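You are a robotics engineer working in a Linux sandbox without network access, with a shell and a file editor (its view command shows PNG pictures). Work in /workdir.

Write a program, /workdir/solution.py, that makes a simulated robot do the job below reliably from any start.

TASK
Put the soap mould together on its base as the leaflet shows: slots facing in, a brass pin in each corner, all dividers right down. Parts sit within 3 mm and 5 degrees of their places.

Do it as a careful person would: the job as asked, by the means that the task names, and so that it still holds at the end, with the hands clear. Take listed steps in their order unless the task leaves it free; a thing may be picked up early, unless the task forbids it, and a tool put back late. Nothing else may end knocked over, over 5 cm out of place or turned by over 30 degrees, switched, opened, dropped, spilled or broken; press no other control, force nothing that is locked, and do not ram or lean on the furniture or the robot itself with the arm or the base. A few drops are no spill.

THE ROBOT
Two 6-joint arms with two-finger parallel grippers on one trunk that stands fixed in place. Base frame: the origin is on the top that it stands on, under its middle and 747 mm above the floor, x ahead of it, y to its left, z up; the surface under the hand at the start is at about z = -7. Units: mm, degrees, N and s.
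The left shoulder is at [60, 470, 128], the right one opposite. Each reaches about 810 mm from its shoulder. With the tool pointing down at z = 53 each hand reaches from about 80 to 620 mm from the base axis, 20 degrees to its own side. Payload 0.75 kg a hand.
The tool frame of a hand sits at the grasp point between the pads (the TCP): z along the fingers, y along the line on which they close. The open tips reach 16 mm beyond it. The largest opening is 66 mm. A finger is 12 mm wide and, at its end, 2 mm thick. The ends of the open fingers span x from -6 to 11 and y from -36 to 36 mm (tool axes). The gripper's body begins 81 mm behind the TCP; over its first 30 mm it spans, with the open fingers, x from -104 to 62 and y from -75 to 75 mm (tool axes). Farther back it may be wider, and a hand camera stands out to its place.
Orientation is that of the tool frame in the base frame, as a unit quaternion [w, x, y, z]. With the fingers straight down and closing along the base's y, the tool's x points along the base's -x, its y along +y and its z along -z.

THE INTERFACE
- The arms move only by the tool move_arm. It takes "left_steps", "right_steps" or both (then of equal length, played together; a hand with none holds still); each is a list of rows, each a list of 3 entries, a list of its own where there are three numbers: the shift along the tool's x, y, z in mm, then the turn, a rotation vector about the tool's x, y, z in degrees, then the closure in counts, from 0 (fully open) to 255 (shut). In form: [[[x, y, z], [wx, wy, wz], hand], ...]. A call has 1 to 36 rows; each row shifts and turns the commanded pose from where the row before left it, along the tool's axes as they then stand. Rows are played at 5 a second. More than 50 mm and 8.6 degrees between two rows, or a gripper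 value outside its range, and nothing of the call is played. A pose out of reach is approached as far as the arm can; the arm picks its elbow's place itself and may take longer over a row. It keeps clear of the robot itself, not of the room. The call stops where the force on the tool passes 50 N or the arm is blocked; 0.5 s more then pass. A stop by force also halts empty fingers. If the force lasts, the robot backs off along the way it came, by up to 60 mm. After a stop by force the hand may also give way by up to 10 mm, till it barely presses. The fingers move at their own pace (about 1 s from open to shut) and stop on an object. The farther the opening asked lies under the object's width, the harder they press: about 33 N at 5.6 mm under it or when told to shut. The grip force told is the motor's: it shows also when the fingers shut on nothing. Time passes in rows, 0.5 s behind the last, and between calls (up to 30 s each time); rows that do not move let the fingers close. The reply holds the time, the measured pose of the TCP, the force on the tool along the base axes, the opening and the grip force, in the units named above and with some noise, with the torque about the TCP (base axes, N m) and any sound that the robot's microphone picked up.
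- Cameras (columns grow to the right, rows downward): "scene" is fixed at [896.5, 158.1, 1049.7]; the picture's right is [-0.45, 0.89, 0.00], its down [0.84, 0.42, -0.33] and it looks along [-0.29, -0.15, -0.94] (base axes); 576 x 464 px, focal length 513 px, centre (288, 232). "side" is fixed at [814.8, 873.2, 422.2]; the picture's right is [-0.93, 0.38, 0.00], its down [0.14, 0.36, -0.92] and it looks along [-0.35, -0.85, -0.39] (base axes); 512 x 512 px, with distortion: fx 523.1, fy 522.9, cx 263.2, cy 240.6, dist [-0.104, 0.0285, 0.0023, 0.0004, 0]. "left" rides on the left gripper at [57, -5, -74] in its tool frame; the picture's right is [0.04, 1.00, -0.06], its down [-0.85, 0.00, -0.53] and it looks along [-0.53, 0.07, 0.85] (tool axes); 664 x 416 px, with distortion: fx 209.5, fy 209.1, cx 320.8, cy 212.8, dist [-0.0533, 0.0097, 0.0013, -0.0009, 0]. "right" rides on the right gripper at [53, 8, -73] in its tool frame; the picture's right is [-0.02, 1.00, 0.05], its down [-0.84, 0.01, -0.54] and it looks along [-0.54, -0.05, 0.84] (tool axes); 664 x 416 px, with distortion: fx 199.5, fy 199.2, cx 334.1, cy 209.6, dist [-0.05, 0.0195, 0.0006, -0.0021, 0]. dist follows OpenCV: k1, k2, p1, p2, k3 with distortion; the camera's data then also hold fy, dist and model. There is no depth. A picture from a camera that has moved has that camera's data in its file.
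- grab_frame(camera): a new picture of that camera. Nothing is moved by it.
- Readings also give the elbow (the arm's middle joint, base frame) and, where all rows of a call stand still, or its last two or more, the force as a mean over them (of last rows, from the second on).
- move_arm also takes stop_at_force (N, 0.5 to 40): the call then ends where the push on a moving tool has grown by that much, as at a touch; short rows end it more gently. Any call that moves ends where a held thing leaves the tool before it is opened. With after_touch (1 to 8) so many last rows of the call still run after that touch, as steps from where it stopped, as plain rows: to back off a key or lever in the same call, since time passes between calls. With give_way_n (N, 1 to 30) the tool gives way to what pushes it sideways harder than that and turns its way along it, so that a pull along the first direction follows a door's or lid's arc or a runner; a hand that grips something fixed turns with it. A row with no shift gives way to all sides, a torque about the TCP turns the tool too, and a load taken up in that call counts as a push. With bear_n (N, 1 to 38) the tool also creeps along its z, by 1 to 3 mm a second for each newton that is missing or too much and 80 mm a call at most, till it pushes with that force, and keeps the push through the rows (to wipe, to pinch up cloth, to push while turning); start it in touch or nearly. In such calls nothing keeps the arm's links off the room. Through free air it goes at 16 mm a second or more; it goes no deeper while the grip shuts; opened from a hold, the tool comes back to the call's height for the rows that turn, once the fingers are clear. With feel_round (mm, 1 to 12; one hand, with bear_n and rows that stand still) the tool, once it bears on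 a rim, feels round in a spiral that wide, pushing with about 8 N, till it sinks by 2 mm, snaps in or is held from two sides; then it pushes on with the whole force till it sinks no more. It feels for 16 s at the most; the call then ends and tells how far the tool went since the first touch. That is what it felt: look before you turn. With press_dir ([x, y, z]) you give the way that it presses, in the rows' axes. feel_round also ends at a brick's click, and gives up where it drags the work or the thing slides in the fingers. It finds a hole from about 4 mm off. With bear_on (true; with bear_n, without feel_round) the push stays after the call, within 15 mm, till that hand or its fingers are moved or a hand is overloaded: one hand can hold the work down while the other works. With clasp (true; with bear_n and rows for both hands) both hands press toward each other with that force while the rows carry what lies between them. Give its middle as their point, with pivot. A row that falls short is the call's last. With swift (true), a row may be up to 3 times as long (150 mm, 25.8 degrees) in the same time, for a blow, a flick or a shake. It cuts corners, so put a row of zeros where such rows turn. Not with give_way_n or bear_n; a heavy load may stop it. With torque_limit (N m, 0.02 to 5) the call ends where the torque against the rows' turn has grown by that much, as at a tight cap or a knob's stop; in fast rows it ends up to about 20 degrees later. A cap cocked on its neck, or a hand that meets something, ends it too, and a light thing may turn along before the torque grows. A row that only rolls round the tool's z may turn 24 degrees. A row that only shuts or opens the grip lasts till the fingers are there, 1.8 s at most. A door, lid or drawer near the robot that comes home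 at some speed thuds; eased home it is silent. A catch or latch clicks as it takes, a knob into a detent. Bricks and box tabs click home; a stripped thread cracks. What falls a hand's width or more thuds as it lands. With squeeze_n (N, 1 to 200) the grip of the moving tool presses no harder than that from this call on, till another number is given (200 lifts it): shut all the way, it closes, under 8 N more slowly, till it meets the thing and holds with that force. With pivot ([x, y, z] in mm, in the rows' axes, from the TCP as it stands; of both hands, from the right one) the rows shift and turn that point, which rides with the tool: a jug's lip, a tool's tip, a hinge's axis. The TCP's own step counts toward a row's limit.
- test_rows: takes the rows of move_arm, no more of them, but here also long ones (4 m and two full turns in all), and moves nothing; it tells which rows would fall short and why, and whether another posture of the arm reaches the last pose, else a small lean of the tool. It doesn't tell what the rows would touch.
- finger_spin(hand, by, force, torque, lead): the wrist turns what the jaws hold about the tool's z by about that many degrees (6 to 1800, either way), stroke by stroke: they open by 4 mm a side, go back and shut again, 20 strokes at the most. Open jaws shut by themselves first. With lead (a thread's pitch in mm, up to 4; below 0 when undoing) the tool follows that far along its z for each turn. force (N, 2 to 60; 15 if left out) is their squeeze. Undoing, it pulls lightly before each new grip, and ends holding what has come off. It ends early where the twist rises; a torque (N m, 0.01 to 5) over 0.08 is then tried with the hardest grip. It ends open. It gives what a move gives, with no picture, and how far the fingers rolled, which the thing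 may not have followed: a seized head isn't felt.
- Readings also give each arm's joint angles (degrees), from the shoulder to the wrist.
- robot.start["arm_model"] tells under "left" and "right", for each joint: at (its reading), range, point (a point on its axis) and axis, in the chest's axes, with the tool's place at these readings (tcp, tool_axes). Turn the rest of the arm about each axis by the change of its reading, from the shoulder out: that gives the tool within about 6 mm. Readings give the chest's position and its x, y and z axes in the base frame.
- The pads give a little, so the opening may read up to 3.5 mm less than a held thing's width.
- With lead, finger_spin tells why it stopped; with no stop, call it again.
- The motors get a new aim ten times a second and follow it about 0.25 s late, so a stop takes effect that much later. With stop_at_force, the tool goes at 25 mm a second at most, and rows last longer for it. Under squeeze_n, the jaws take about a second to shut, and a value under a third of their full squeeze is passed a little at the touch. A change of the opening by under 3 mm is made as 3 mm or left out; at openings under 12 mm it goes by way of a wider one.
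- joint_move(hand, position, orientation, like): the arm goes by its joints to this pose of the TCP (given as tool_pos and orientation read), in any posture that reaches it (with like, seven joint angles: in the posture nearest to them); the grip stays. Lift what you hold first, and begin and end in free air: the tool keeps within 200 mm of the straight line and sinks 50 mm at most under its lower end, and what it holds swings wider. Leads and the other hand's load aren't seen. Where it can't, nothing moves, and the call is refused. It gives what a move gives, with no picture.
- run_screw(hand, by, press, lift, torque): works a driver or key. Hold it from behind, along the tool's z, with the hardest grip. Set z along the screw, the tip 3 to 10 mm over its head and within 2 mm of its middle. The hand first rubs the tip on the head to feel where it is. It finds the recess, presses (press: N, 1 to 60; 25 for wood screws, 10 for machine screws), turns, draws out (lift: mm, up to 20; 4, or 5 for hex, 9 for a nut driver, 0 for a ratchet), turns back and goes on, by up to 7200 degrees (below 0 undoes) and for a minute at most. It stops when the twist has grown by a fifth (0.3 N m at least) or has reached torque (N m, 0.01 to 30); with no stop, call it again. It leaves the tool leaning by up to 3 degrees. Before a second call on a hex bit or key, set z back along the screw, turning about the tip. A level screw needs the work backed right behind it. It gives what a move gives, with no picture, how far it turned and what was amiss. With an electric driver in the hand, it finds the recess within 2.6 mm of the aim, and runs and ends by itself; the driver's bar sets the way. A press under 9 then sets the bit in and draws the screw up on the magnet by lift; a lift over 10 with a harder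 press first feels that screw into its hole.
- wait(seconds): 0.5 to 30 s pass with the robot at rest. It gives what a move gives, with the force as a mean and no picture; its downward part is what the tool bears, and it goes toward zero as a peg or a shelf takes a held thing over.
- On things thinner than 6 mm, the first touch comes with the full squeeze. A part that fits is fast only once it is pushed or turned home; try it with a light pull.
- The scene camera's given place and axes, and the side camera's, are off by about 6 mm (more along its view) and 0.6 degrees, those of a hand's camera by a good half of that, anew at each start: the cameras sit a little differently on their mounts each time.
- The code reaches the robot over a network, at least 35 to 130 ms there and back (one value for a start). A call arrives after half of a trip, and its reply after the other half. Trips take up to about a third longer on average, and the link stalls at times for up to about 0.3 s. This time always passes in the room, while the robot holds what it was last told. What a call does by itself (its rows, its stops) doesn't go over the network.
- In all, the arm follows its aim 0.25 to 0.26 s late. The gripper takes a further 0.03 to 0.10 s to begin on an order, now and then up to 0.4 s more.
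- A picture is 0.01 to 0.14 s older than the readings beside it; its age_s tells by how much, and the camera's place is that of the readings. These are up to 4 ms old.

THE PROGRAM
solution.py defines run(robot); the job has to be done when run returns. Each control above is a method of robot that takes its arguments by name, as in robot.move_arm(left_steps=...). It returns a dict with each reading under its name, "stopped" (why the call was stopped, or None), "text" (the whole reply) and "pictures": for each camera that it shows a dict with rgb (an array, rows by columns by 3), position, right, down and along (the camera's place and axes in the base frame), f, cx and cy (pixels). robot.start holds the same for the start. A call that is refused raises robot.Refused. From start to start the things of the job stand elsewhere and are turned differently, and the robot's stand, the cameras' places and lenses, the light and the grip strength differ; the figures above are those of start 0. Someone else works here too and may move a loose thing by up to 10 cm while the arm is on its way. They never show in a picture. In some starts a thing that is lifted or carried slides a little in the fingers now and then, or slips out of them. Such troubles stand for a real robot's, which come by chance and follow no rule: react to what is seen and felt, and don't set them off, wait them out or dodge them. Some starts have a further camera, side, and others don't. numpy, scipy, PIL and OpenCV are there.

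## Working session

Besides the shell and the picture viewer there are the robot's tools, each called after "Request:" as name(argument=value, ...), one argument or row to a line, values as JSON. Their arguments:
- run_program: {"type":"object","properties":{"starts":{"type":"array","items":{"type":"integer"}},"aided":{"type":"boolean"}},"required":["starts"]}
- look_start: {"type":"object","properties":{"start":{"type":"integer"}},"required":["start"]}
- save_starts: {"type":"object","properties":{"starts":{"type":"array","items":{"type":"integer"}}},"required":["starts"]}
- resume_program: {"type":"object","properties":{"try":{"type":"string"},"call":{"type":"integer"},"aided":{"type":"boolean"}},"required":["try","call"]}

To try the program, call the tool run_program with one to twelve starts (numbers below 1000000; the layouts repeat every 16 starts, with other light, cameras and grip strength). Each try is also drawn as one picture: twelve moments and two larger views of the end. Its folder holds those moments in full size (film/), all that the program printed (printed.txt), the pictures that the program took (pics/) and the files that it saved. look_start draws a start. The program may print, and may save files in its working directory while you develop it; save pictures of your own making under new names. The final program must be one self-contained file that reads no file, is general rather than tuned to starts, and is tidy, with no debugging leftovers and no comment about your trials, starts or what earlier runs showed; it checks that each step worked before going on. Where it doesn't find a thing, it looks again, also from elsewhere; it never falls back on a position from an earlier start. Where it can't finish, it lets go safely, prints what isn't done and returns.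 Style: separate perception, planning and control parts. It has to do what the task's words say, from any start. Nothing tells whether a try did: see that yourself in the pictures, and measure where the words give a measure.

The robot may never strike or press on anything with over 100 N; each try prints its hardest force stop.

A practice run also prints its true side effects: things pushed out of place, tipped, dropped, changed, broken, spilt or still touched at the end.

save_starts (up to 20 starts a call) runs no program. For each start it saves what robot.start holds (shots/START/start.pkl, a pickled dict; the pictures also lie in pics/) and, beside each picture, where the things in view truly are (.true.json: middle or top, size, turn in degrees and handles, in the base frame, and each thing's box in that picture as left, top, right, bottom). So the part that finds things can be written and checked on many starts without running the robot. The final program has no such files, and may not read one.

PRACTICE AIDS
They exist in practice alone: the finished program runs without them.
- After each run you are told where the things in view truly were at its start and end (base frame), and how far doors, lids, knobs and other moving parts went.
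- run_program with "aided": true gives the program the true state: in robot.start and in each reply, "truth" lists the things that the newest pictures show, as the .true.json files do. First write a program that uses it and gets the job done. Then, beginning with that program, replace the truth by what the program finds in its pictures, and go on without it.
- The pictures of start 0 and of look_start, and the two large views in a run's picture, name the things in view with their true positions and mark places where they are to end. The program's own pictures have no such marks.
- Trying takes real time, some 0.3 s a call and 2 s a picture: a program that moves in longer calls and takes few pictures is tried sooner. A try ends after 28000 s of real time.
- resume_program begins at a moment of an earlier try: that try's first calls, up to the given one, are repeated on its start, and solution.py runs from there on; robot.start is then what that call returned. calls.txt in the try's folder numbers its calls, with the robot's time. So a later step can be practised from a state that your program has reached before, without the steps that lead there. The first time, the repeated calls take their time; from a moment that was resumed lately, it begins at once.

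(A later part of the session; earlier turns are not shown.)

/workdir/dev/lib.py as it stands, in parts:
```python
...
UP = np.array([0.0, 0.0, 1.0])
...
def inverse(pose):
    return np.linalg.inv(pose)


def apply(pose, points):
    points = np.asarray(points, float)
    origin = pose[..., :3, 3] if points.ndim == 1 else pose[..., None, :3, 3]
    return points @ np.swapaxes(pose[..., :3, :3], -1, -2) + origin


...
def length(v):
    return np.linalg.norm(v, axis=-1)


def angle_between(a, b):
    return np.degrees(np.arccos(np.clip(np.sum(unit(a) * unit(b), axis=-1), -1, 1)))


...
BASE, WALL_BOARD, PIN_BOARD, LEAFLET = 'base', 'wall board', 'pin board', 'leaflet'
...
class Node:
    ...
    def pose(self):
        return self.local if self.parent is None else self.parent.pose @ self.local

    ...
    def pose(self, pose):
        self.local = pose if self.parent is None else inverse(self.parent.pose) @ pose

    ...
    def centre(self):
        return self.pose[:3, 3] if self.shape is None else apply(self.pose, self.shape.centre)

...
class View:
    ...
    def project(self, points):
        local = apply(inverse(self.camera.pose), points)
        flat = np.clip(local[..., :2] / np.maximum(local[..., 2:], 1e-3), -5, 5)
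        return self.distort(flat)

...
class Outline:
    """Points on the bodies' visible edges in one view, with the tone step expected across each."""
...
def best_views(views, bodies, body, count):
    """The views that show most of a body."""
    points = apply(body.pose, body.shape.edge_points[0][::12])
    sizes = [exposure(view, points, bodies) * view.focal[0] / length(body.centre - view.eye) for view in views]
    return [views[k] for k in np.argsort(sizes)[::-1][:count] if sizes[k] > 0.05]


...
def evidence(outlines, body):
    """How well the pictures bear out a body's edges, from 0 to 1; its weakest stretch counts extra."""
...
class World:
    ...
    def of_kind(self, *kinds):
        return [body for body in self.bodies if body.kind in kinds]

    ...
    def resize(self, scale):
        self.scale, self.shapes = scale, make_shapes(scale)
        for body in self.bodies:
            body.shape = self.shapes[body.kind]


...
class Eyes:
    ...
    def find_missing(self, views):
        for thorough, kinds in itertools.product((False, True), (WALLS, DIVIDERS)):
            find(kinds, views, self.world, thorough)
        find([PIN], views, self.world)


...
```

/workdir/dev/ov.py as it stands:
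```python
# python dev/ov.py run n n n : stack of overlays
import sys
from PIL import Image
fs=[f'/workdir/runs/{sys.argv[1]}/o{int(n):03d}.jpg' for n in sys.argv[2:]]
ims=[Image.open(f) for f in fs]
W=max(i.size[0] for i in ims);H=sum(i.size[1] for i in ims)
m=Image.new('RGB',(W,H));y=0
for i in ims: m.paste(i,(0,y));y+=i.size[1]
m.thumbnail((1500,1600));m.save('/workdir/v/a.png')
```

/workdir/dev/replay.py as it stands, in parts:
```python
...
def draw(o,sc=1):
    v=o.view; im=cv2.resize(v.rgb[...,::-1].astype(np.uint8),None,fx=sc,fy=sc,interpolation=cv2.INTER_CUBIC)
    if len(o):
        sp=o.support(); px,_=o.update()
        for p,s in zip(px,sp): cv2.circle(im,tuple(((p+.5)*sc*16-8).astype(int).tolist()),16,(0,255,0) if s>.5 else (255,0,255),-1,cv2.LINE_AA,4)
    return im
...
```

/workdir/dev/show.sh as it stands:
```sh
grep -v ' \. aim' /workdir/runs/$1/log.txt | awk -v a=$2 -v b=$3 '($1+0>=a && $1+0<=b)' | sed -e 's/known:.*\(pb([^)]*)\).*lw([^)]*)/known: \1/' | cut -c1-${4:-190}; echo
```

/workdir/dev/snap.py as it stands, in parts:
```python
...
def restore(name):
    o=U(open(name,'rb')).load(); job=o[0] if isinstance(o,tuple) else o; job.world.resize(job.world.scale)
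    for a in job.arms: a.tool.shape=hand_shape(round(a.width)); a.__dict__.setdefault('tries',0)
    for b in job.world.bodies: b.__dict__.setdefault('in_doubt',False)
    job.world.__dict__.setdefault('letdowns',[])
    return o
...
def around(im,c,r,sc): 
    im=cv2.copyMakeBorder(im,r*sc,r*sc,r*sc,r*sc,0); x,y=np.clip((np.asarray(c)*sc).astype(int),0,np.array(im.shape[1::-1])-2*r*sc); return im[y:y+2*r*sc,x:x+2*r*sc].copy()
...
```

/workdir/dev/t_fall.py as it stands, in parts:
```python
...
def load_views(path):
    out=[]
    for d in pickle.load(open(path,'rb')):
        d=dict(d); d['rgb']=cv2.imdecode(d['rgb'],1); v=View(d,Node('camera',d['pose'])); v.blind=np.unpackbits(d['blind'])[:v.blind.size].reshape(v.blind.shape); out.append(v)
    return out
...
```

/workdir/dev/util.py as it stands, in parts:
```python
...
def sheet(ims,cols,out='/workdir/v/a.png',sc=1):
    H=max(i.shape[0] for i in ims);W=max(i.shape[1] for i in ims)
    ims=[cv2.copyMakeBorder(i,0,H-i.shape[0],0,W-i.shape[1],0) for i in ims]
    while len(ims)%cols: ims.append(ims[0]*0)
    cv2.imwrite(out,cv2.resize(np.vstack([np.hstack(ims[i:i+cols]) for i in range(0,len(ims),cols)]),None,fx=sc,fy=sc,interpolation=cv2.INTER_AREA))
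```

```bash
cd /workdir; bash dev/show.sh 034_start99 670 900 230 | grep -v "FOLLOW_STANDS\|moved ev\|TAKE_STOCK" | head -80
```

```text
 679  1354  FIND_MISSING 
 679  1354  o123 missing []
 679  1354   known: pb(439,326,10;0) pp(550,-62,45;0) pp(391,153,45;0) pp(339,23,45;0) cd(530,22,54;0) cd(466,325,17;90) cd(429,324,31;7) pp(602,67,46;0) ll(200,-105,122;0)
 679  1354 FETCH cross divider
 679  1354  DRAG left pin board@[439.3 326.4 9.7] [-94.2 40.9 18.5]/90/180 15.064595290189475 [399.9 331.7 1.2]/12/0
 681  1368   o124 ev 0.74 0.75 d [-0.1 0.7 -0.0 0.0 -0.0 -0.0] r 1
 692  1385   o125 ev 0.60 0.74 d [1.0 0.5 -0.0 0.0 0.0 0.2] r 2
 692  1385 FETCH cross divider
 692  1385  PICK cost inf
 692  1385   TROUBLE no cross divider can be reached
 702  1419  FIND_MISSING 
 702  1419  o126 missing ['cross divider']
 708  1449  FIND_MISSING 
 708  1449  o127 missing []
 708  1449   known: pb(402,332,10;0) pp(550,-62,45;0) pp(391,153,45;0) pp(339,23,45;0) cd(530,22,54;0) cd(430,332,18;91) pp(602,67,46;0) ll(201,-96,122;0) cd(388,320,29;19) cd(396,330,30;7)
 708  1449 FETCH cross divider
 708  1449  NUDGE left cross divider@[429.9 331.9 17.8] [424.4 334.3 34.3]/-90/180 [2.9 44.9 0.0]
 715  1491   o128 ev 0.60 0.69 d [0.3 -1.7 -0.9 8.9 0.2 0.8] r 1
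 715  1491 FETCH cross divider
 715  1491  PICK cost 4.1
 715  1491   PICK left cross divider@[436.3 373.1 17.0] g(pad[-40.9 -0.9 19.1] z[0.4 0.9 -0.0] x[-0.9 0.4 -0.0] w38.1)
 717  1503    o129 ev 0.71 0.71 d [-0.1 1.0 0.1 2.2 1.3 0.1] r 1
 721  1507    o130 ev 0.67 0.71 d [-0.0 0.0 0.0 0.1 0.1 0.0] r 1
 724  1511    TAKE cross divider@[436.3 374.1 17.1] g(pad[-40.9 -0.9 19.1] z[0.4 0.9 -0.0] x[-0.9 0.4 -0.0] w38.1)
 725  1513      width 37.40 inhand [0.7 0.0 -0.2 -0.0 0.4 0.0]
 727  1516    o131 ev 0.60 0.77 d [-0.5 0.1 0.8 0.3 -0.5 0.7] r 1
 727  1516 DELIVER left
 727  1516  HAND_OVER left right [390.0 0.0 182.4]/-100/0 g(pad[35.8 0.0 29.2] z[-0.5 0.0 -0.9] x[0.9 -0.0 -0.5] w3.8)
 731  1527   o132 ev 0.31 0.46 d [-0.1 0.1 0.4 0.2 -0.1 0.1] r 0 0
 735  1532   o133 ev 0.25 0.37 d [-0.1 -0.2 0.3 -1.0 -0.2 0.2] r 0 0
 736  1535   TAKE cross divider@[391.3 -0.0 209.9] g(pad[35.8 0.0 29.2] z[-0.5 0.0 -0.9] x[0.9 -0.0 -0.5] w3.8)
 737  1536     width 2.90 inhand [-0.2 0.0 -1.2 -0.0 0.0 0.0]
 741  1547   o134 ev 0.27 0.43 d [0.0 0.2 -0.5 0.5 -0.4 0.5] r 0
 741  1547 DELIVER right
 741  1547  INSERT right seat(cross divider 23,0)
 743  1554   POST_WATCHER right [489.8 37.5 101.9]/68/0 [-65.3 0.0 0.0 65.3 0.0 0.0]
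 744  1560     dist [139, 197] q [45.2 41.0 54.6 13.5 58.0 -27.6]
 746  1560   o135 ev 0.68 0.71 d [0.4 0.2 -0.8 -0.9 0.2 -0.3] r 1 1 rel [0.1 1.2 48.6 0.8 0.5 0.6]
 746  1560   ENTER [0.0 0.0] 1
 752  1565    o136 ev 0.64 0.71 d [-0.1 -0.1 0.0 0.1 0.1 0.1] r 1 1 rel [-0.5 -0.6 44.8 0.0 2.8 0.1]
 759  1573    o137 ev 0.51 0.69 d [0.0 0.0 0.2 -0.0 0.1 -0.2] r 1 1 rel [0.6 0.1 25.9 -0.0 0.1 0.2]
 759  1573   WORK_DOWN
 764  1580   PRESS_HOME
 765  1584    press -4.00 moved [-0.7 0.7 -0.1]
 767  1584    o138 ev 0.90 0.65 d [0.1 -0.0 0.1 0.1 -0.2 -0.5] r 1 1 rel [0.4 0.4 0.3 0.0 -0.1 -0.5]
 771  1587   o139 ev 0.92 0.69 d [0.0 -0.5 -0.4 0.1 -0.1 0.1] r 1 1 rel [0.3 -0.3 -0.1 0.1 -0.2 -0.4]
 772  1594 FETCH cross divider
 772  1594  PICK cost inf
 772  1594   TROUBLE no cross divider can be reached
 782  1630  FIND_MISSING 
 782  1630  o140 missing []
 782  1630   known: pb(402,332,10;0) pp(550,-62,45;0) pp(391,153,45;0) pp(338,23,45;0) cd(530,22,54;0) cd(490,38,54;0) pp(602,68,46;0) cd(396,330,30;7) ll(200,-105,122;0) cd(388,320,29;20)
 782  1630 FETCH cross divider
 782  1630  PICK cost inf
 782  1630   TROUBLE no cross divider can be reached
 794  1683  FIND_MISSING 
 794  1683  o141 missing []
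 794  1683   known: pb(402,332,10;0) pp(550,-62,45;0) pp(391,153,45;0) pp(338,23,45;0) cd(530,22,54;0) cd(490,38,54;0) pp(602,68,46;0) cd(388,320,29;19) ll(200,-105,122;0) cd(396,330,30;7)
 794  1683 FETCH cross divider
 794  1683  PICK cost inf
 794  1683   TROUBLE no cross divider can be reached
 805  1721  FIND_MISSING 
 805  1721  o142 missing []
 805  1721   known: pb(402,332,10;0) pp(550,-62,45;0) pp(391,153,45;0) pp(338,23,45;0) cd(530,22,54;0) cd(490,38,54;0) pp(602,68,46;0) cd(396,330,30;7) ll(201,-96,122;0) cd(388,320,29;20)
 805  1721 FETCH cross divider
 805  1721  PICK cost inf
 805  1721   TROUBLE no cross divider can be reached
 816  1774  FIND_MISSING 
 816  1774  o143 missing []
 816  1774   known: pb(402,332,10;0) pp(550,-62,45;0) pp(391,153,45;0) pp(338,23,45;0) cd(530,22,54;0) cd(490,38,54;0) pp(602,68,46;0) cd(388,320,29;20) ll(200,-105,122;0) cd(396,330,30;7)
 816  1774 FETCH cross divider
 816  1774  PICK cost inf
 816  1774   TROUBLE no cross divider can be reached
 826  1825  FIND_MISSING 
 826  1825  o144 missing ['cross divider']
 832  1858  FIND_MISSING 
 832  1858  o145 missing []
 832  1858   known: pb(402,332,10;0) pp(550,-62,45;0) pp(391,153,45;0) pp(338,23,45;0) cd(530,22,54;0) cd(490,38,54;0) pp(602,68,46;0) cd(396,330,30;7) ll(200,-105,122;0) cd(388,320,29;19)
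 832  1858 FETCH cross divider
 832  1858  PICK cost 12.2
```

```bash
cd /workdir; export OMP_NUM_THREADS=1 OPENBLAS_NUM_THREADS=1; cat dev/t_fall.py | head -20; cd dev; cat > t_lean.py <<'E'
from t_fall import *
r,n=sys.argv[1].split(':'); run='/workdir/runs/'+r
job=restore(f'{run}/before{n}.pkl'); views=load_views(f'{run}/views{n}.pkl'); w=job.world
c=np.array([float(a) for a in sys.argv[2:5]])
vs=sorted(views,key=lambda v:length(v.eye-c))[:6]
ims=[around(cv2.resize(v.rgb[...,::-1].astype(np.uint8),None,fx=3,fy=3,interpolation=cv2.INTER_CUBIC),v.project(c),80,3) for v in vs]
sheet(ims,3)
E
python t_lean.py 034_start99:832 392 325 30
```

```text
from snap import *
def load_views(path):
    out=[]
    for d in pickle.load(open(path,'rb')):
        d=dict(d); d['rgb']=cv2.imdecode(d['rgb'],1); v=View(d,Node('camera',d['pose'])); v.blind=np.unpackbits(d['blind'])[:v.blind.size].reshape(v.blind.shape); out.append(v)
    return out
def known(w): return ' '.join(f"{b.kind[0]}{b.kind.split()[-1][0]}({b.centre[0]:.0f},{b.centre[1]:.0f},{b.centre[2]:.0f};{angle_between(b.pose[:3,2],UP):.0f})" for b in w.bodies)
if __name__=='__main__':
    run='/workdir/runs/'+sys.argv[1]; n=sys.argv[2]
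    job=restore(f'{run}/before{n}.pkl'); views=load_views(f'{run}/views{n}.pkl'); w=job.world
    print(len(views),known(w),[k for k in SEATS if w.missing(k)])
    job.eyes.find_missing(views); print(known(w),[k for k in SEATS if w.missing(k)])
    sheet([cv2.resize(draw(Outline(v,w.bodies),1),(664,416)) for v in views[:1]+views[1:][-5:]],2)
```

View /workdir/v/a.png

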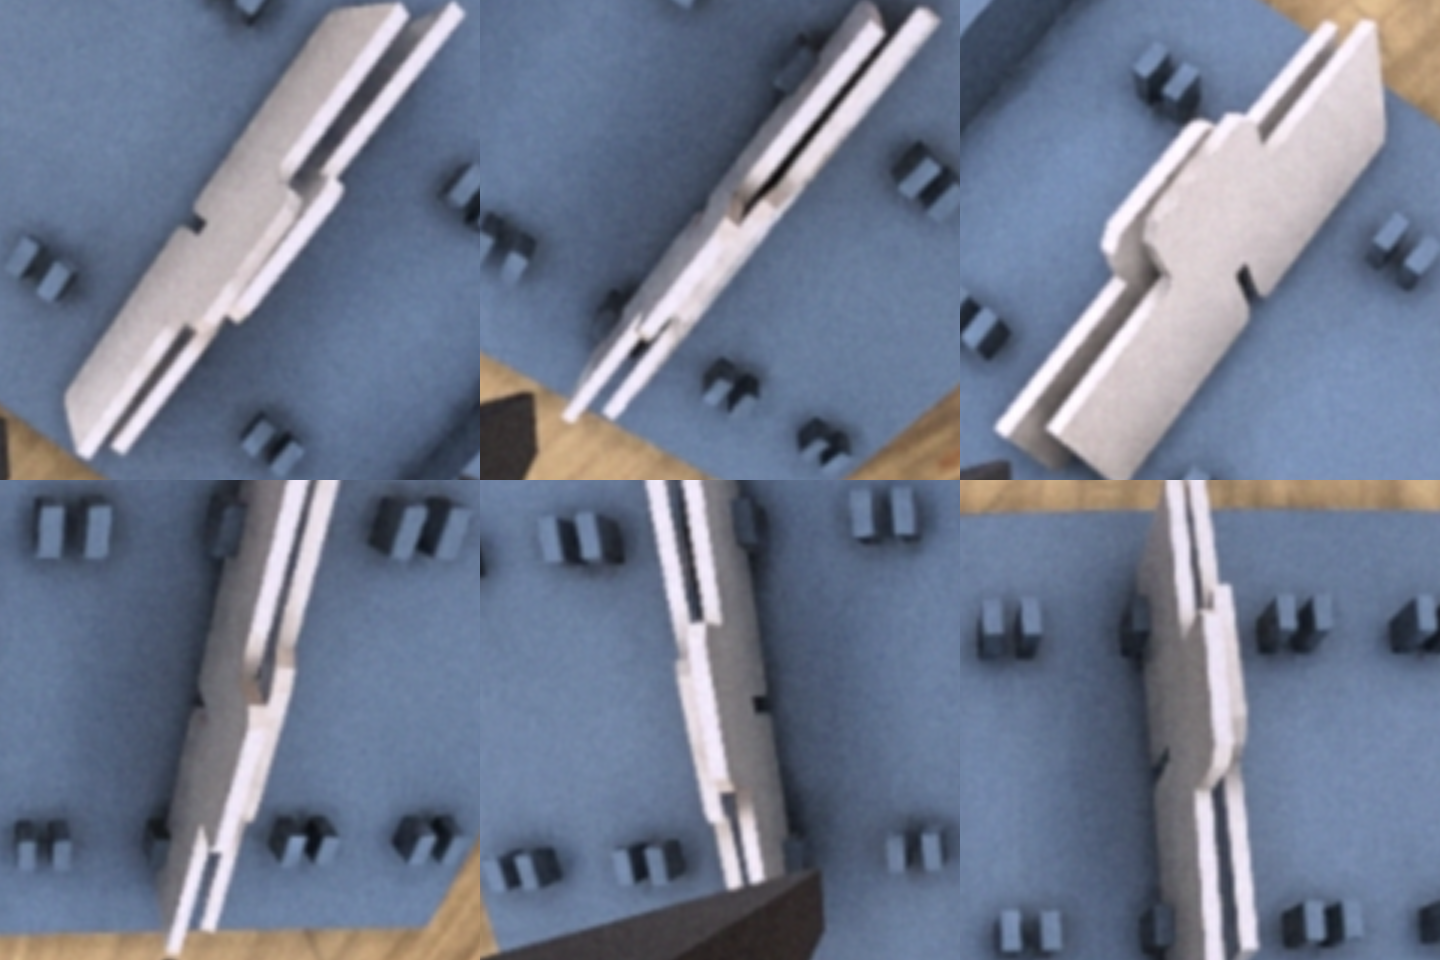

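```bash
cd /workdir; grep -n "known:" runs/034_start114/log.txt | sed -e 's/known:.*pb([^)]*)//' -e 's/\(lw\|sw\|pp\|ld\)([^)]*) //g' | cut -c1-200 | tail -12; grep -n "known:" runs/034_start109/log.txt | sed -e 's/known:.*pb([^)]*)//' -e 's/\(lw\|sw\|pp\|ld\)([^)]*) //g' | cut -c1-200 | tail -12;  grep -n "known:" runs/034_start117/log.txt | sed -e 's/known:.*pb([^)]*)//' -e 's/\(lw\|sw\|pp\|ld\)([^)]*) //g' | cut -c1-200 | tail -12
```

```text
4:  46   126    wb(457,-389,5;0) ll(204,1,130;0) cd(522,223,43;0) cd(463,252,43;0) cd(430,249,43;0) cd(576,211,43;0) pp(622,293,16;113)
23:  74   209    wb(457,-389,5;0) cd(522,222,41;1) cd(434,236,38;21) cd(425,251,40;6) cd(574,211,43;1) ll(203,0,130;0)
425: 610  1156    wb(457,-389,5;0) cd(239,596,177;20) cd(432,238,39;21) cd(422,253,41;6) cd(573,212,42;0) ll(199,-21,130;0)
444: 638  1243    wb(457,-389,5;0) cd(237,595,174;20) cd(432,238,40;21) cd(422,252,42;7) cd(572,213,42;0) ll(201,-24,130;0)
571: 809  1574    wb(457,-389,5;0) cd(502,-13,71;0) cd(432,237,26;63) cd(476,-106,71;0) cd(489,-59,71;0) ll(201,-26,130;0)
592: 843  1649    wb(457,-389,5;0) cd(502,-13,71;0) cd(304,628,177;71) cd(476,-106,71;0) cd(489,-59,71;0) ll(196,-37,130;0)
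609: 875  1745    wb(457,-389,5;0) cd(502,-13,71;0) cd(302,630,179;89) cd(476,-106,71;0) cd(489,-59,71;0) ll(196,-38,130;0)
626: 902  1822    wb(457,-389,5;0) cd(502,-13,71;0) cd(308,632,182;80) cd(476,-106,71;0) cd(489,-59,71;0) ll(196,-37,130;0)
640: 922  1881    wb(457,-389,5;0) cd(502,-13,71;0) cd(476,-106,71;0) cd(489,-59,71;0) ll(196,-37,130;0) cd(270,39,15;72)
649: 934  1940    wb(457,-389,5;0) cd(502,-13,71;0) cd(476,-106,71;0) cd(489,-59,71;0) ll(196,-37,130;0) cd(225,-83,-2;100)
4:  49   139    wb(459,-351,3;0) ll(202,21,129;0) cd(479,226,39;0) cd(439,229,40;0) cd(572,224,40;0) cd(511,226,39;0) pp(634,250,46;3)
10:  61   200    wb(459,-351,3;0) cd(479,226,40;0) cd(439,229,40;0) cd(572,224,40;0) cd(511,226,40;0) ll(202,19,129;0) pp(651,188,45;11)
37: 124   474    wb(459,-351,3;0) cd(435,230,35;1) cd(568,226,43;1) ll(202,20,129;0) cd(533,-40,36;85) cd(233,-48,12;66)
464: 687  1511    wb(460,-355,3;0) cd(541,-76,67;0) cd(405,-49,66;1) cd(522,-34,34;88) cd(234,-49,14;70) ll(202,19,129;0)
473: 699  1572    wb(460,-355,3;0) cd(541,-76,67;0) cd(405,-49,66;1) cd(235,-52,15;72) ll(202,20,129;0) cd(471,223,39;7)
516: 755  1718    wb(460,-355,3;0) cd(541,-76,67;0) cd(405,-49,66;1) cd(451,-58,66;0) ll(202,20,129;0) cd(232,-48,11;79)
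525: 765  1782    wb(460,-355,3;0) cd(541,-76,67;0) cd(405,-49,66;1) cd(451,-58,66;0) ll(202,19,129;0) cd(487,212,35;63)
536: 779  1850    wb(460,-355,3;0) cd(541,-76,67;0) cd(405,-49,66;1) cd(451,-58,66;0) cd(484,217,26;62) ll(202,20,129;0)
550: 802  1901    wb(460,-355,3;0) cd(541,-76,67;0) cd(405,-49,66;1) cd(451,-58,66;0) ll(202,19,129;0) cd(483,203,26;62)
568: 827  1978    wb(460,-355,3;0) cd(541,-76,67;0) cd(405,-49,66;1) cd(451,-58,66;0) ll(202,20,129;0) cd(464,78,0;91)
584: 857  2080    wb(460,-355,3;0) cd(541,-76,67;0) cd(405,-49,66;1) cd(451,-58,66;0) cd(478,96,0;90) ll(202,19,129;0)
4:  46   126    wb(456,-251,4;0) ll(203,8,130;0) cd(438,332,38;0) cd(378,343,39;0) cd(487,314,38;0) cd(519,313,39;0) pp(574,281,45;1)
23:  76   212    wb(456,-251,4;0) cd(440,333,38;1) cd(379,343,40;1) cd(516,320,37;19) ll(203,9,130;0) cd(526,313,37;7)
465: 648  1228    wb(456,-251,4;0) cd(419,-18,64;0) cd(459,1,64;0) cd(495,331,38;7) ll(203,9,130;0) cd(485,334,37;19)
474: 659  1274    wb(456,-251,4;0) cd(419,-18,64;0) cd(459,1,64;0) cd(485,334,38;19) ll(203,9,130;0) cd(495,331,39;7)
485: 675  1344    wb(456,-251,4;0) cd(419,-18,64;0) cd(459,1,64;0) cd(495,331,39;7) ll(203,8,130;0) cd(485,334,38;19)
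494: 686  1400    wb(456,-251,4;0) cd(419,-18,64;0) cd(459,1,64;0) cd(485,334,38;19) ll(203,9,130;0) cd(495,331,39;7)
503: 697  1435    wb(456,-251,4;0) cd(419,-18,64;0) cd(459,1,64;0) cd(495,331,39;7) ll(203,8,130;0) cd(244,145,5;83)
546: 749  1566    wb(456,-251,4;0) cd(419,-18,64;0) cd(459,1,64;0) cd(538,39,64;0) ll(203,8,130;0) cd(484,335,26;61)
```

```bash
cd /workdir/dev; export OMP_NUM_THREADS=1 OPENBLAS_NUM_THREADS=1; cat > t_gh.py <<'E'
# python t_gh.py RUN:N ... : find_missing on saved views; draws what is added (3 best views each)
from t_fall import *
ims=[]
for a in sys.argv[1:]:
    r,n=a.split(':'); run='/workdir/runs/'+r
    job=restore(f'{run}/before{n}.pkl'); views=load_views(f'{run}/views{n}.pkl'); w=job.world; old=list(w.bodies)
    job.eyes.find_missing(views)
    for b in w.bodies:
        if b not in old:
            rest=[x for x in w.bodies if x is not b]; vs=best_views(views,rest,b,5)
            L=w.of_kind(LEAFLET)[0]
            print(a,len(views),b.kind,b.centre.round(),round(angle_between(b.pose[:3,2],UP)),'in leaflet',apply(inverse(L.pose),b.centre).round(),[(round(length(v.eye-b.centre)),len(o),round(evidence([o],b),2)) for v in vs for o in [Outline(v,w.bodies,[b],spacing=2.5)]])
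            row=[around(draw(Outline(v,w.bodies,[b],spacing=2.5),3),v.project(b.centre),60,3) for v in vs[:4]]
            ims+=row+[row[0]*0]*(4-len(row))
sheet(ims,4)
E
time python t_gh.py 034_start109:124 034_start117:697 034_start114:922
```

```text
034_start109:124 16 cross divider [233.0 -48.0  12.0] 66 in leaflet [-60.0  24.0  16.0] [(397, 68, np.float64(0.66)), (298, 45, np.float64(0.47)), (503, 42, np.float64(0.29)), (1145, 28, np.float64(0.66)), (332, 45, np.float64(0.53))]
034_start117:697 4 cross divider [485.0 334.0  38.0] 19 in leaflet [ 325.0 -214.0   40.0] [(200, 211, np.float64(0.8)), (201, 98, np.float64(0.77)), (202, 126, np.float64(0.71)), (1076, 73, np.float64(0.52))]
034_start114:922 4 cross divider [270.0  39.0  15.0] 72 in leaflet [96.0 24.0 18.0] [(273, 67, np.float64(0.42)), (213, 58, np.float64(0.42)), (235, 15, np.float64(0.05)), (1345, 24, np.float64(0.62))]
real	1m20.806s
user	1m19.829s
sys	0m1.381s
```

View /workdir/v/a.png

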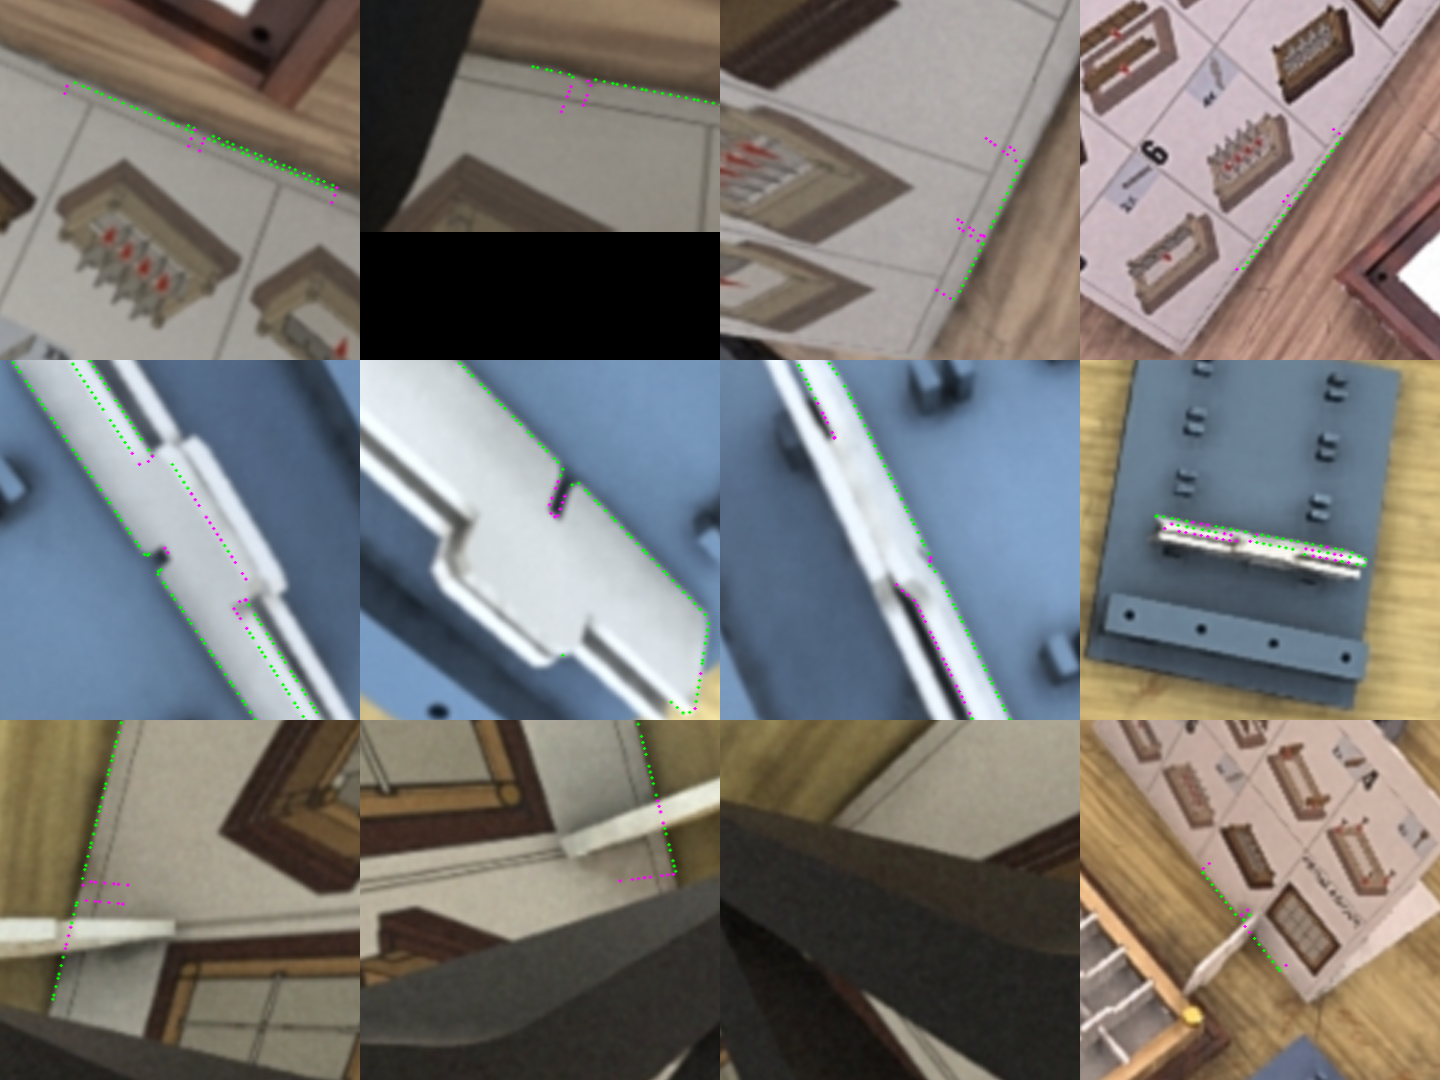

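```bash
cd /workdir; export OMP_NUM_THREADS=1 OPENBLAS_NUM_THREADS=1; ls runs/034_start109/before*; cd dev; time python t_gh.py 034_start109:$(ls ../runs/034_start109/before* | sed 's/.*before//;s/.pkl//' | sort -n | awk '$1>70 && $1<124' | tr '\n' ' ' | sed 's/ $//; s/ / 034_start109:/g')
```

```text
runs/034_start109/before108.pkl
runs/034_start109/before116.pkl
runs/034_start109/before124.pkl
runs/034_start109/before49.pkl
runs/034_start109/before61.pkl
runs/034_start109/before687.pkl
runs/034_start109/before699.pkl
runs/034_start109/before755.pkl
runs/034_start109/before765.pkl
runs/034_start109/before779.pkl
runs/034_start109/before802.pkl
runs/034_start109/before827.pkl
runs/034_start109/before857.pkl
runs/034_start109/before91.pkl
runs/034_start109/before99.pkl
034_start109:91 4 pin [663.0 187.0  26.0] 40 in leaflet [ 262.0 -346.0   30.0] [(264, 27, np.float64(0.58)), (317, 26, np.float64(0.73)), (1112, 22, np.float64(0.56))]
034_start109:99 7 cross divider [533.0 -40.0  36.0] 84 in leaflet [  13.0 -267.0   39.0] [(1037, 23, np.float64(1.0)), (330, 50, np.float64(0.95)), (361, 13, np.float64(0.96)), (392, 6, 0.0)]
real	1m52.243s
user	1m51.089s
sys	0m2.143s
```

View /workdir/v/a.png

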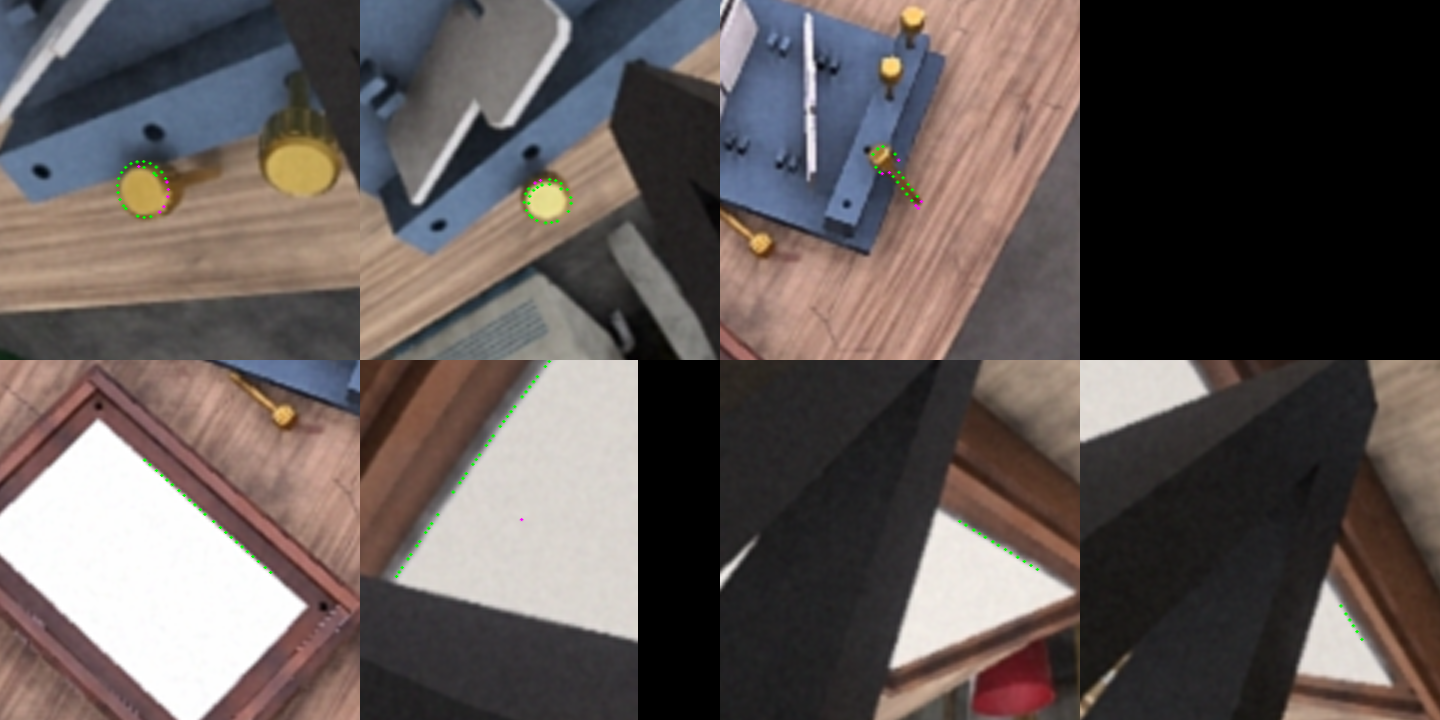

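```bash
cd /workdir; bash dev/show.sh 034_start114 809 925 200 | grep -v "FOLLOW_STANDS\|moved ev\|TAKE_STOCK\|known\|FIND_M\|missing" | head -70; cat src/h_control.py | sed -n 95,195p
```

```text
 809  1574 FETCH cross divider
 809  1574  PICK cost 4.6
 809  1574   PICK left cross divider@[432.3 237.2 26.1] g(pad[29.9 -0.0 21.6] z[-0.4 0.9 -0.2] x[0.9 0.4 -0.1] w43.2)
 811  1582    o144 ev 0.18 0.61 d [0.9 4.8 -0.1 -1.1 -0.2 0.0] r 1
 813  1583    o145 ev 0.18 0.56 d [-0.1 0.3 -0.0 -0.0 -0.0 0.1] r 1
 816  1588    TAKE cross divider@[433.1 242.3 26.0] g(pad[29.9 -0.0 21.6] z[-0.4 0.9 -0.2] x[0.9 0.4 -0.1] w43.2)
 817  1589      width 42.10 inhand [0.6 -0.0 2.6 -0.0 0.5 0.0]
 819  1592    o146 ev 0.04 0.06 d [-0.0 0.0 0.0 -0.0 -0.0 0.0] r 1
 819  1592 DELIVER left
 819  1592  HAND_OVER left right [409.1 11.0 145.5]/120/45 g(pad[-40.6 0.0 33.1] z[-0.0 0.0 -1.0] x[1.0 -0.0 -0.0] w4.3)
 823  1602   o147 ev 0.09 0.15 d [-3.0 -0.5 1.4 4.1 1.5 0.7] r 1 1
 826  1605   o148 ev 0.11 0.18 d [-2.2 0.4 0.5 1.5 0.4 -0.8] r 1 1
 828  1610   TAKE cross divider@[391.3 -3.9 168.4] g(pad[-40.6 0.0 33.1] z[-0.0 0.0 -1.0] x[1.0 -0.0 -0.0] w4.3)
 830  1612    TROUBLE the cross divider is not between the fingers
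 843  1649 SHOW left [384.5 -13.8 202.8]/-43/132
 846  1666  POST_WATCHER left  
 847  1671    dist [125, 180] q [-64.3 19.9 80.1 36.7 43.7 135.5]
 849  1671  o150 ev 0.13 0.65 d [-3.6 0.0 -4.8 -4.4 0.6 0.7] r 2 2
 849  1671 DELIVER left
 849  1671  HAND_OVER left right [390.0 22.1 145.5]/180/45 g(pad[-40.6 0.0 33.1] z[-0.0 0.0 -1.0] x[1.0 -0.0 -0.0] w4.3)
 854  1691   o151 ev 0.17 0.24 d [0.1 1.1 -4.9 1.4 5.3 1.6] r 2 2
 857  1695   o152 ev 0.19 0.24 d [1.1 0.2 0.1 -14.0 2.3 2.3] r 1 2
 861  1702   TAKE cross divider@[388.2 1.8 165.7] g(pad[-40.6 0.0 33.1] z[-0.0 0.0 -1.0] x[1.0 -0.0 -0.0] w4.3)
 863  1705    TROUBLE the cross divider is not between the fingers
 875  1745 SHOW left [429.4 30.5 169.4]/136/147
 877  1756  POST_WATCHER left  
 878  1761    dist [117, 183] q [-53.0 23.4 74.8 11.0 51.1 -14.5]
 880  1761  o154 ev 0.10 0.51 d [-3.0 0.2 0.6 9.4 1.0 -0.8] r 2 2
 880  1761 DELIVER left
 880  1761  HAND_OVER left right [411.7 3.8 145.5]/100/45 g(pad[-40.6 0.0 33.1] z[0.0 0.0 -1.0] x[-1.0 0.0 -0.0] w4.3)
 885  1779   o155 ev 0.11 0.13 d [0.5 0.0 -3.2 -1.5 -3.2 0.9] r 1 1
 888  1783   o156 ev 0.11 0.13 d [-2.8 0.4 1.2 0.6 1.8 -1.0] r 1 2
 889  1786   TAKE cross divider@[396.0 0.4 171.3] g(pad[-40.6 0.0 33.1] z[0.0 0.0 -1.0] x[-1.0 0.0 -0.0] w4.3)
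 891  1789    TROUBLE the cross divider is not between the fingers
 902  1822 SHOW left [425.8 31.8 165.0]/135/146
 905  1834  POST_WATCHER left  
 906  1840    dist [122, 183] q [-55.8 24.4 74.4 23.4 54.7 -24.6]
 908  1840  o158 ev 0.06 0.54 d [1.3 1.0 -1.3 8.1 -1.7 -2.4] r 2 5
 908  1840 DELIVER left
 908  1840  HAND_OVER left right [404.2 16.9 145.5]/140/45 g(pad[-40.6 0.0 33.1] z[0.2 0.0 -1.0] x[1.0 -0.0 0.2] w4.3)
 910  1850   !! stopped in row 6 (left hand): the held thing left the tool; the commanded pose is now the measured one
 910  1850   TROUBLE the left arm stopped: stopped in row 6 (left hand): the held thing left the tool; the commanded pose is now the measured one
 922  1881 FETCH cross divider
 922  1881  PICK cost inf
 922  1881   TROUBLE no cross divider can be reached

            commands.append(np.where(going, self.aim(target, way), commands[-1]))
        self.play(commands[1:])
        self.drift = self.drift + learning * driven * (self.command - self.aim(self.reading, self.way))

    def surprise(self):
        """How far the command is from the one that the readings call for, and the worst of that in the main joints."""
        excess = self.command + self.drift - self.aim(self.reading, self.way)
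        return excess, np.abs(excess[[0, 1, 2, 4]]).max()

    def travel(self, corners):
        """A long move through joint postures. The drift of the command is reckoned out afterwards."""
        path, self.root.pose = [], np.eye(4)
        for start, end in itertools.pairwise([self.joints, *corners]):
            step = to_twist(inverse(self.linkage.tool(start)) @ self.linkage.tool(end))
            rows = max(length(step[:3]) / 32, length(step[3:]) / 6.5, np.abs(end - start).max() / 7.5)
            path += list(np.linspace(start, end, int(rows + 1.95))[1:])
        if path:
            before = path[-2] if len(path) > 1 else self.joints
            self.follow(path[:-1] + [before + share * (path[-1] - before) for share in (0.6, 0.9, 1)], 0)
        if len(path) > 3:
            if self.surprise()[1] > 0.6:
                self.follow(path[-1] - np.outer([0.6, 0.3, 0.1, 0, 0], self.way), 0)
            excess, worst = self.surprise()
            self.long_moves = 1 if worst > 0.9 else self.long_moves + 1
            self.command = self.command - excess / min(self.long_moves, 8)
            self.drift = 0.4 * self.surprise()[0]

    def slide(self, pose, pace=10.0, free=True):
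        """A straight move of so many mm a row, ending gently."""
        step = to_twist(inverse(self.tool.pose) @ pose)
        rows = int(max(length(step[:3]), 3 * length(step[3:])) / pace) + 1
        shares = np.r_[np.arange(1, rows), rows - 0.25, rows] / rows
        path = self.posture(between(self.tool.pose, pose, shares))
        if np.abs(np.diff([self.joints, *path], axis=0)).max() > 25 or self.leeway(path[-1]) < 0:
            raise Trouble(f'the {self.side} arm cannot go straight there')
        self.follow(path, 0.35 * free)

    def rise(self, height):
        """Goes straight up, as far as the arm's reach allows."""
        poses = shift(z=np.arange(height, 0, -5)) @ self.tool.pose
        path = self.posture(poses)
        fine = (np.abs(path - self.joints).max(1) < 50) & (self.leeway(path) > 0.1)
        if fine.any():
            self.slide(poses[fine][0], 8, False)

    def haul(self, poses):
        """Pulls something heavy along a path, making up for the lag that it causes."""
        drift, path = self.drift, self.posture(poses)
        self.follow(np.vstack([np.linspace(a, b, 4)[1:] for a, b in itertools.pairwise([self.joints, *path])]), 0.7)
        if 3 < self.miss(poses[-1]) < 30:
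            self.follow(path[[-1, -1]], 0)
        self.drift = drift
        self.relax()

    def miss(self, pose):
        step = to_twist(inverse(self.tool.pose) @ pose)
        return max(length(step[:3]), 2 * length(step[3:]))

    def settle(self, pose, tolerance=0.9):
        """Goes to a pose in free air and corrects until it is there."""
        for _ in range(4):
            if self.miss(pose) < tolerance:
                break
            self.slide(pose)

    def press(self, forces):
        """Bears on what the tool touches with one force after the other, a row each. The last one stays."""
        torques = np.degrees(np.asarray(forces, float) @ self.linkage.jacobian(self.joints)[:3])
        self.play([self.aim(self.reading, np.clip(8 * twist, -1, 1)) + twist for twist in torques / self.STIFFNESS])

    def relax(self):
        self.way = np.zeros(6)
        self.play([self.aim(self.reading, 0)])

    def grip(self, opening, squeeze=200):
        rows = 2 + int(abs(opening - self.width) / 13)
        self.opening = opening
        self.play([self.command] * rows, squeeze_n=squeeze)

    def holds(self, width):
        return max(width - 3.5, 0.3 * width) < self.width < width + 3

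    def take(self, part, grasp):
        """Shuts the fingers on a part, which centres it between the pads."""
        self.grip(0)
        if not self.holds(grasp.widths):
            self.grip(opening_for(max(grasp.widths, self.width), 8))
            raise Trouble(f'the {part.kind} is not between the fingers')
        part.ride_on(self.tool)
        part.local = from_twist(to_twist(part.local @ grasp.poses) * (1, 0, 1, 0, 1, 0)) @ inverse(grasp.poses)
        self.load, self.grasp, self.tries = part, grasp, 0

    def check_load(self):
        if not self.holds(self.grasp.widths):
            raise Trouble(f'the {self.load.kind} has slipped out')

    def let_go(self, slack=8):
        if self.load is not None and self.load.parent is self.tool:
            self.load.ride_on(None)
        self.load = self.grasp = None
        self.grip(opening_for(self.width + 1, slack))
```

```bash
cd /workdir; python dev/ov.py 034_start114 144 146 147 150
```

```text
(no output)
```

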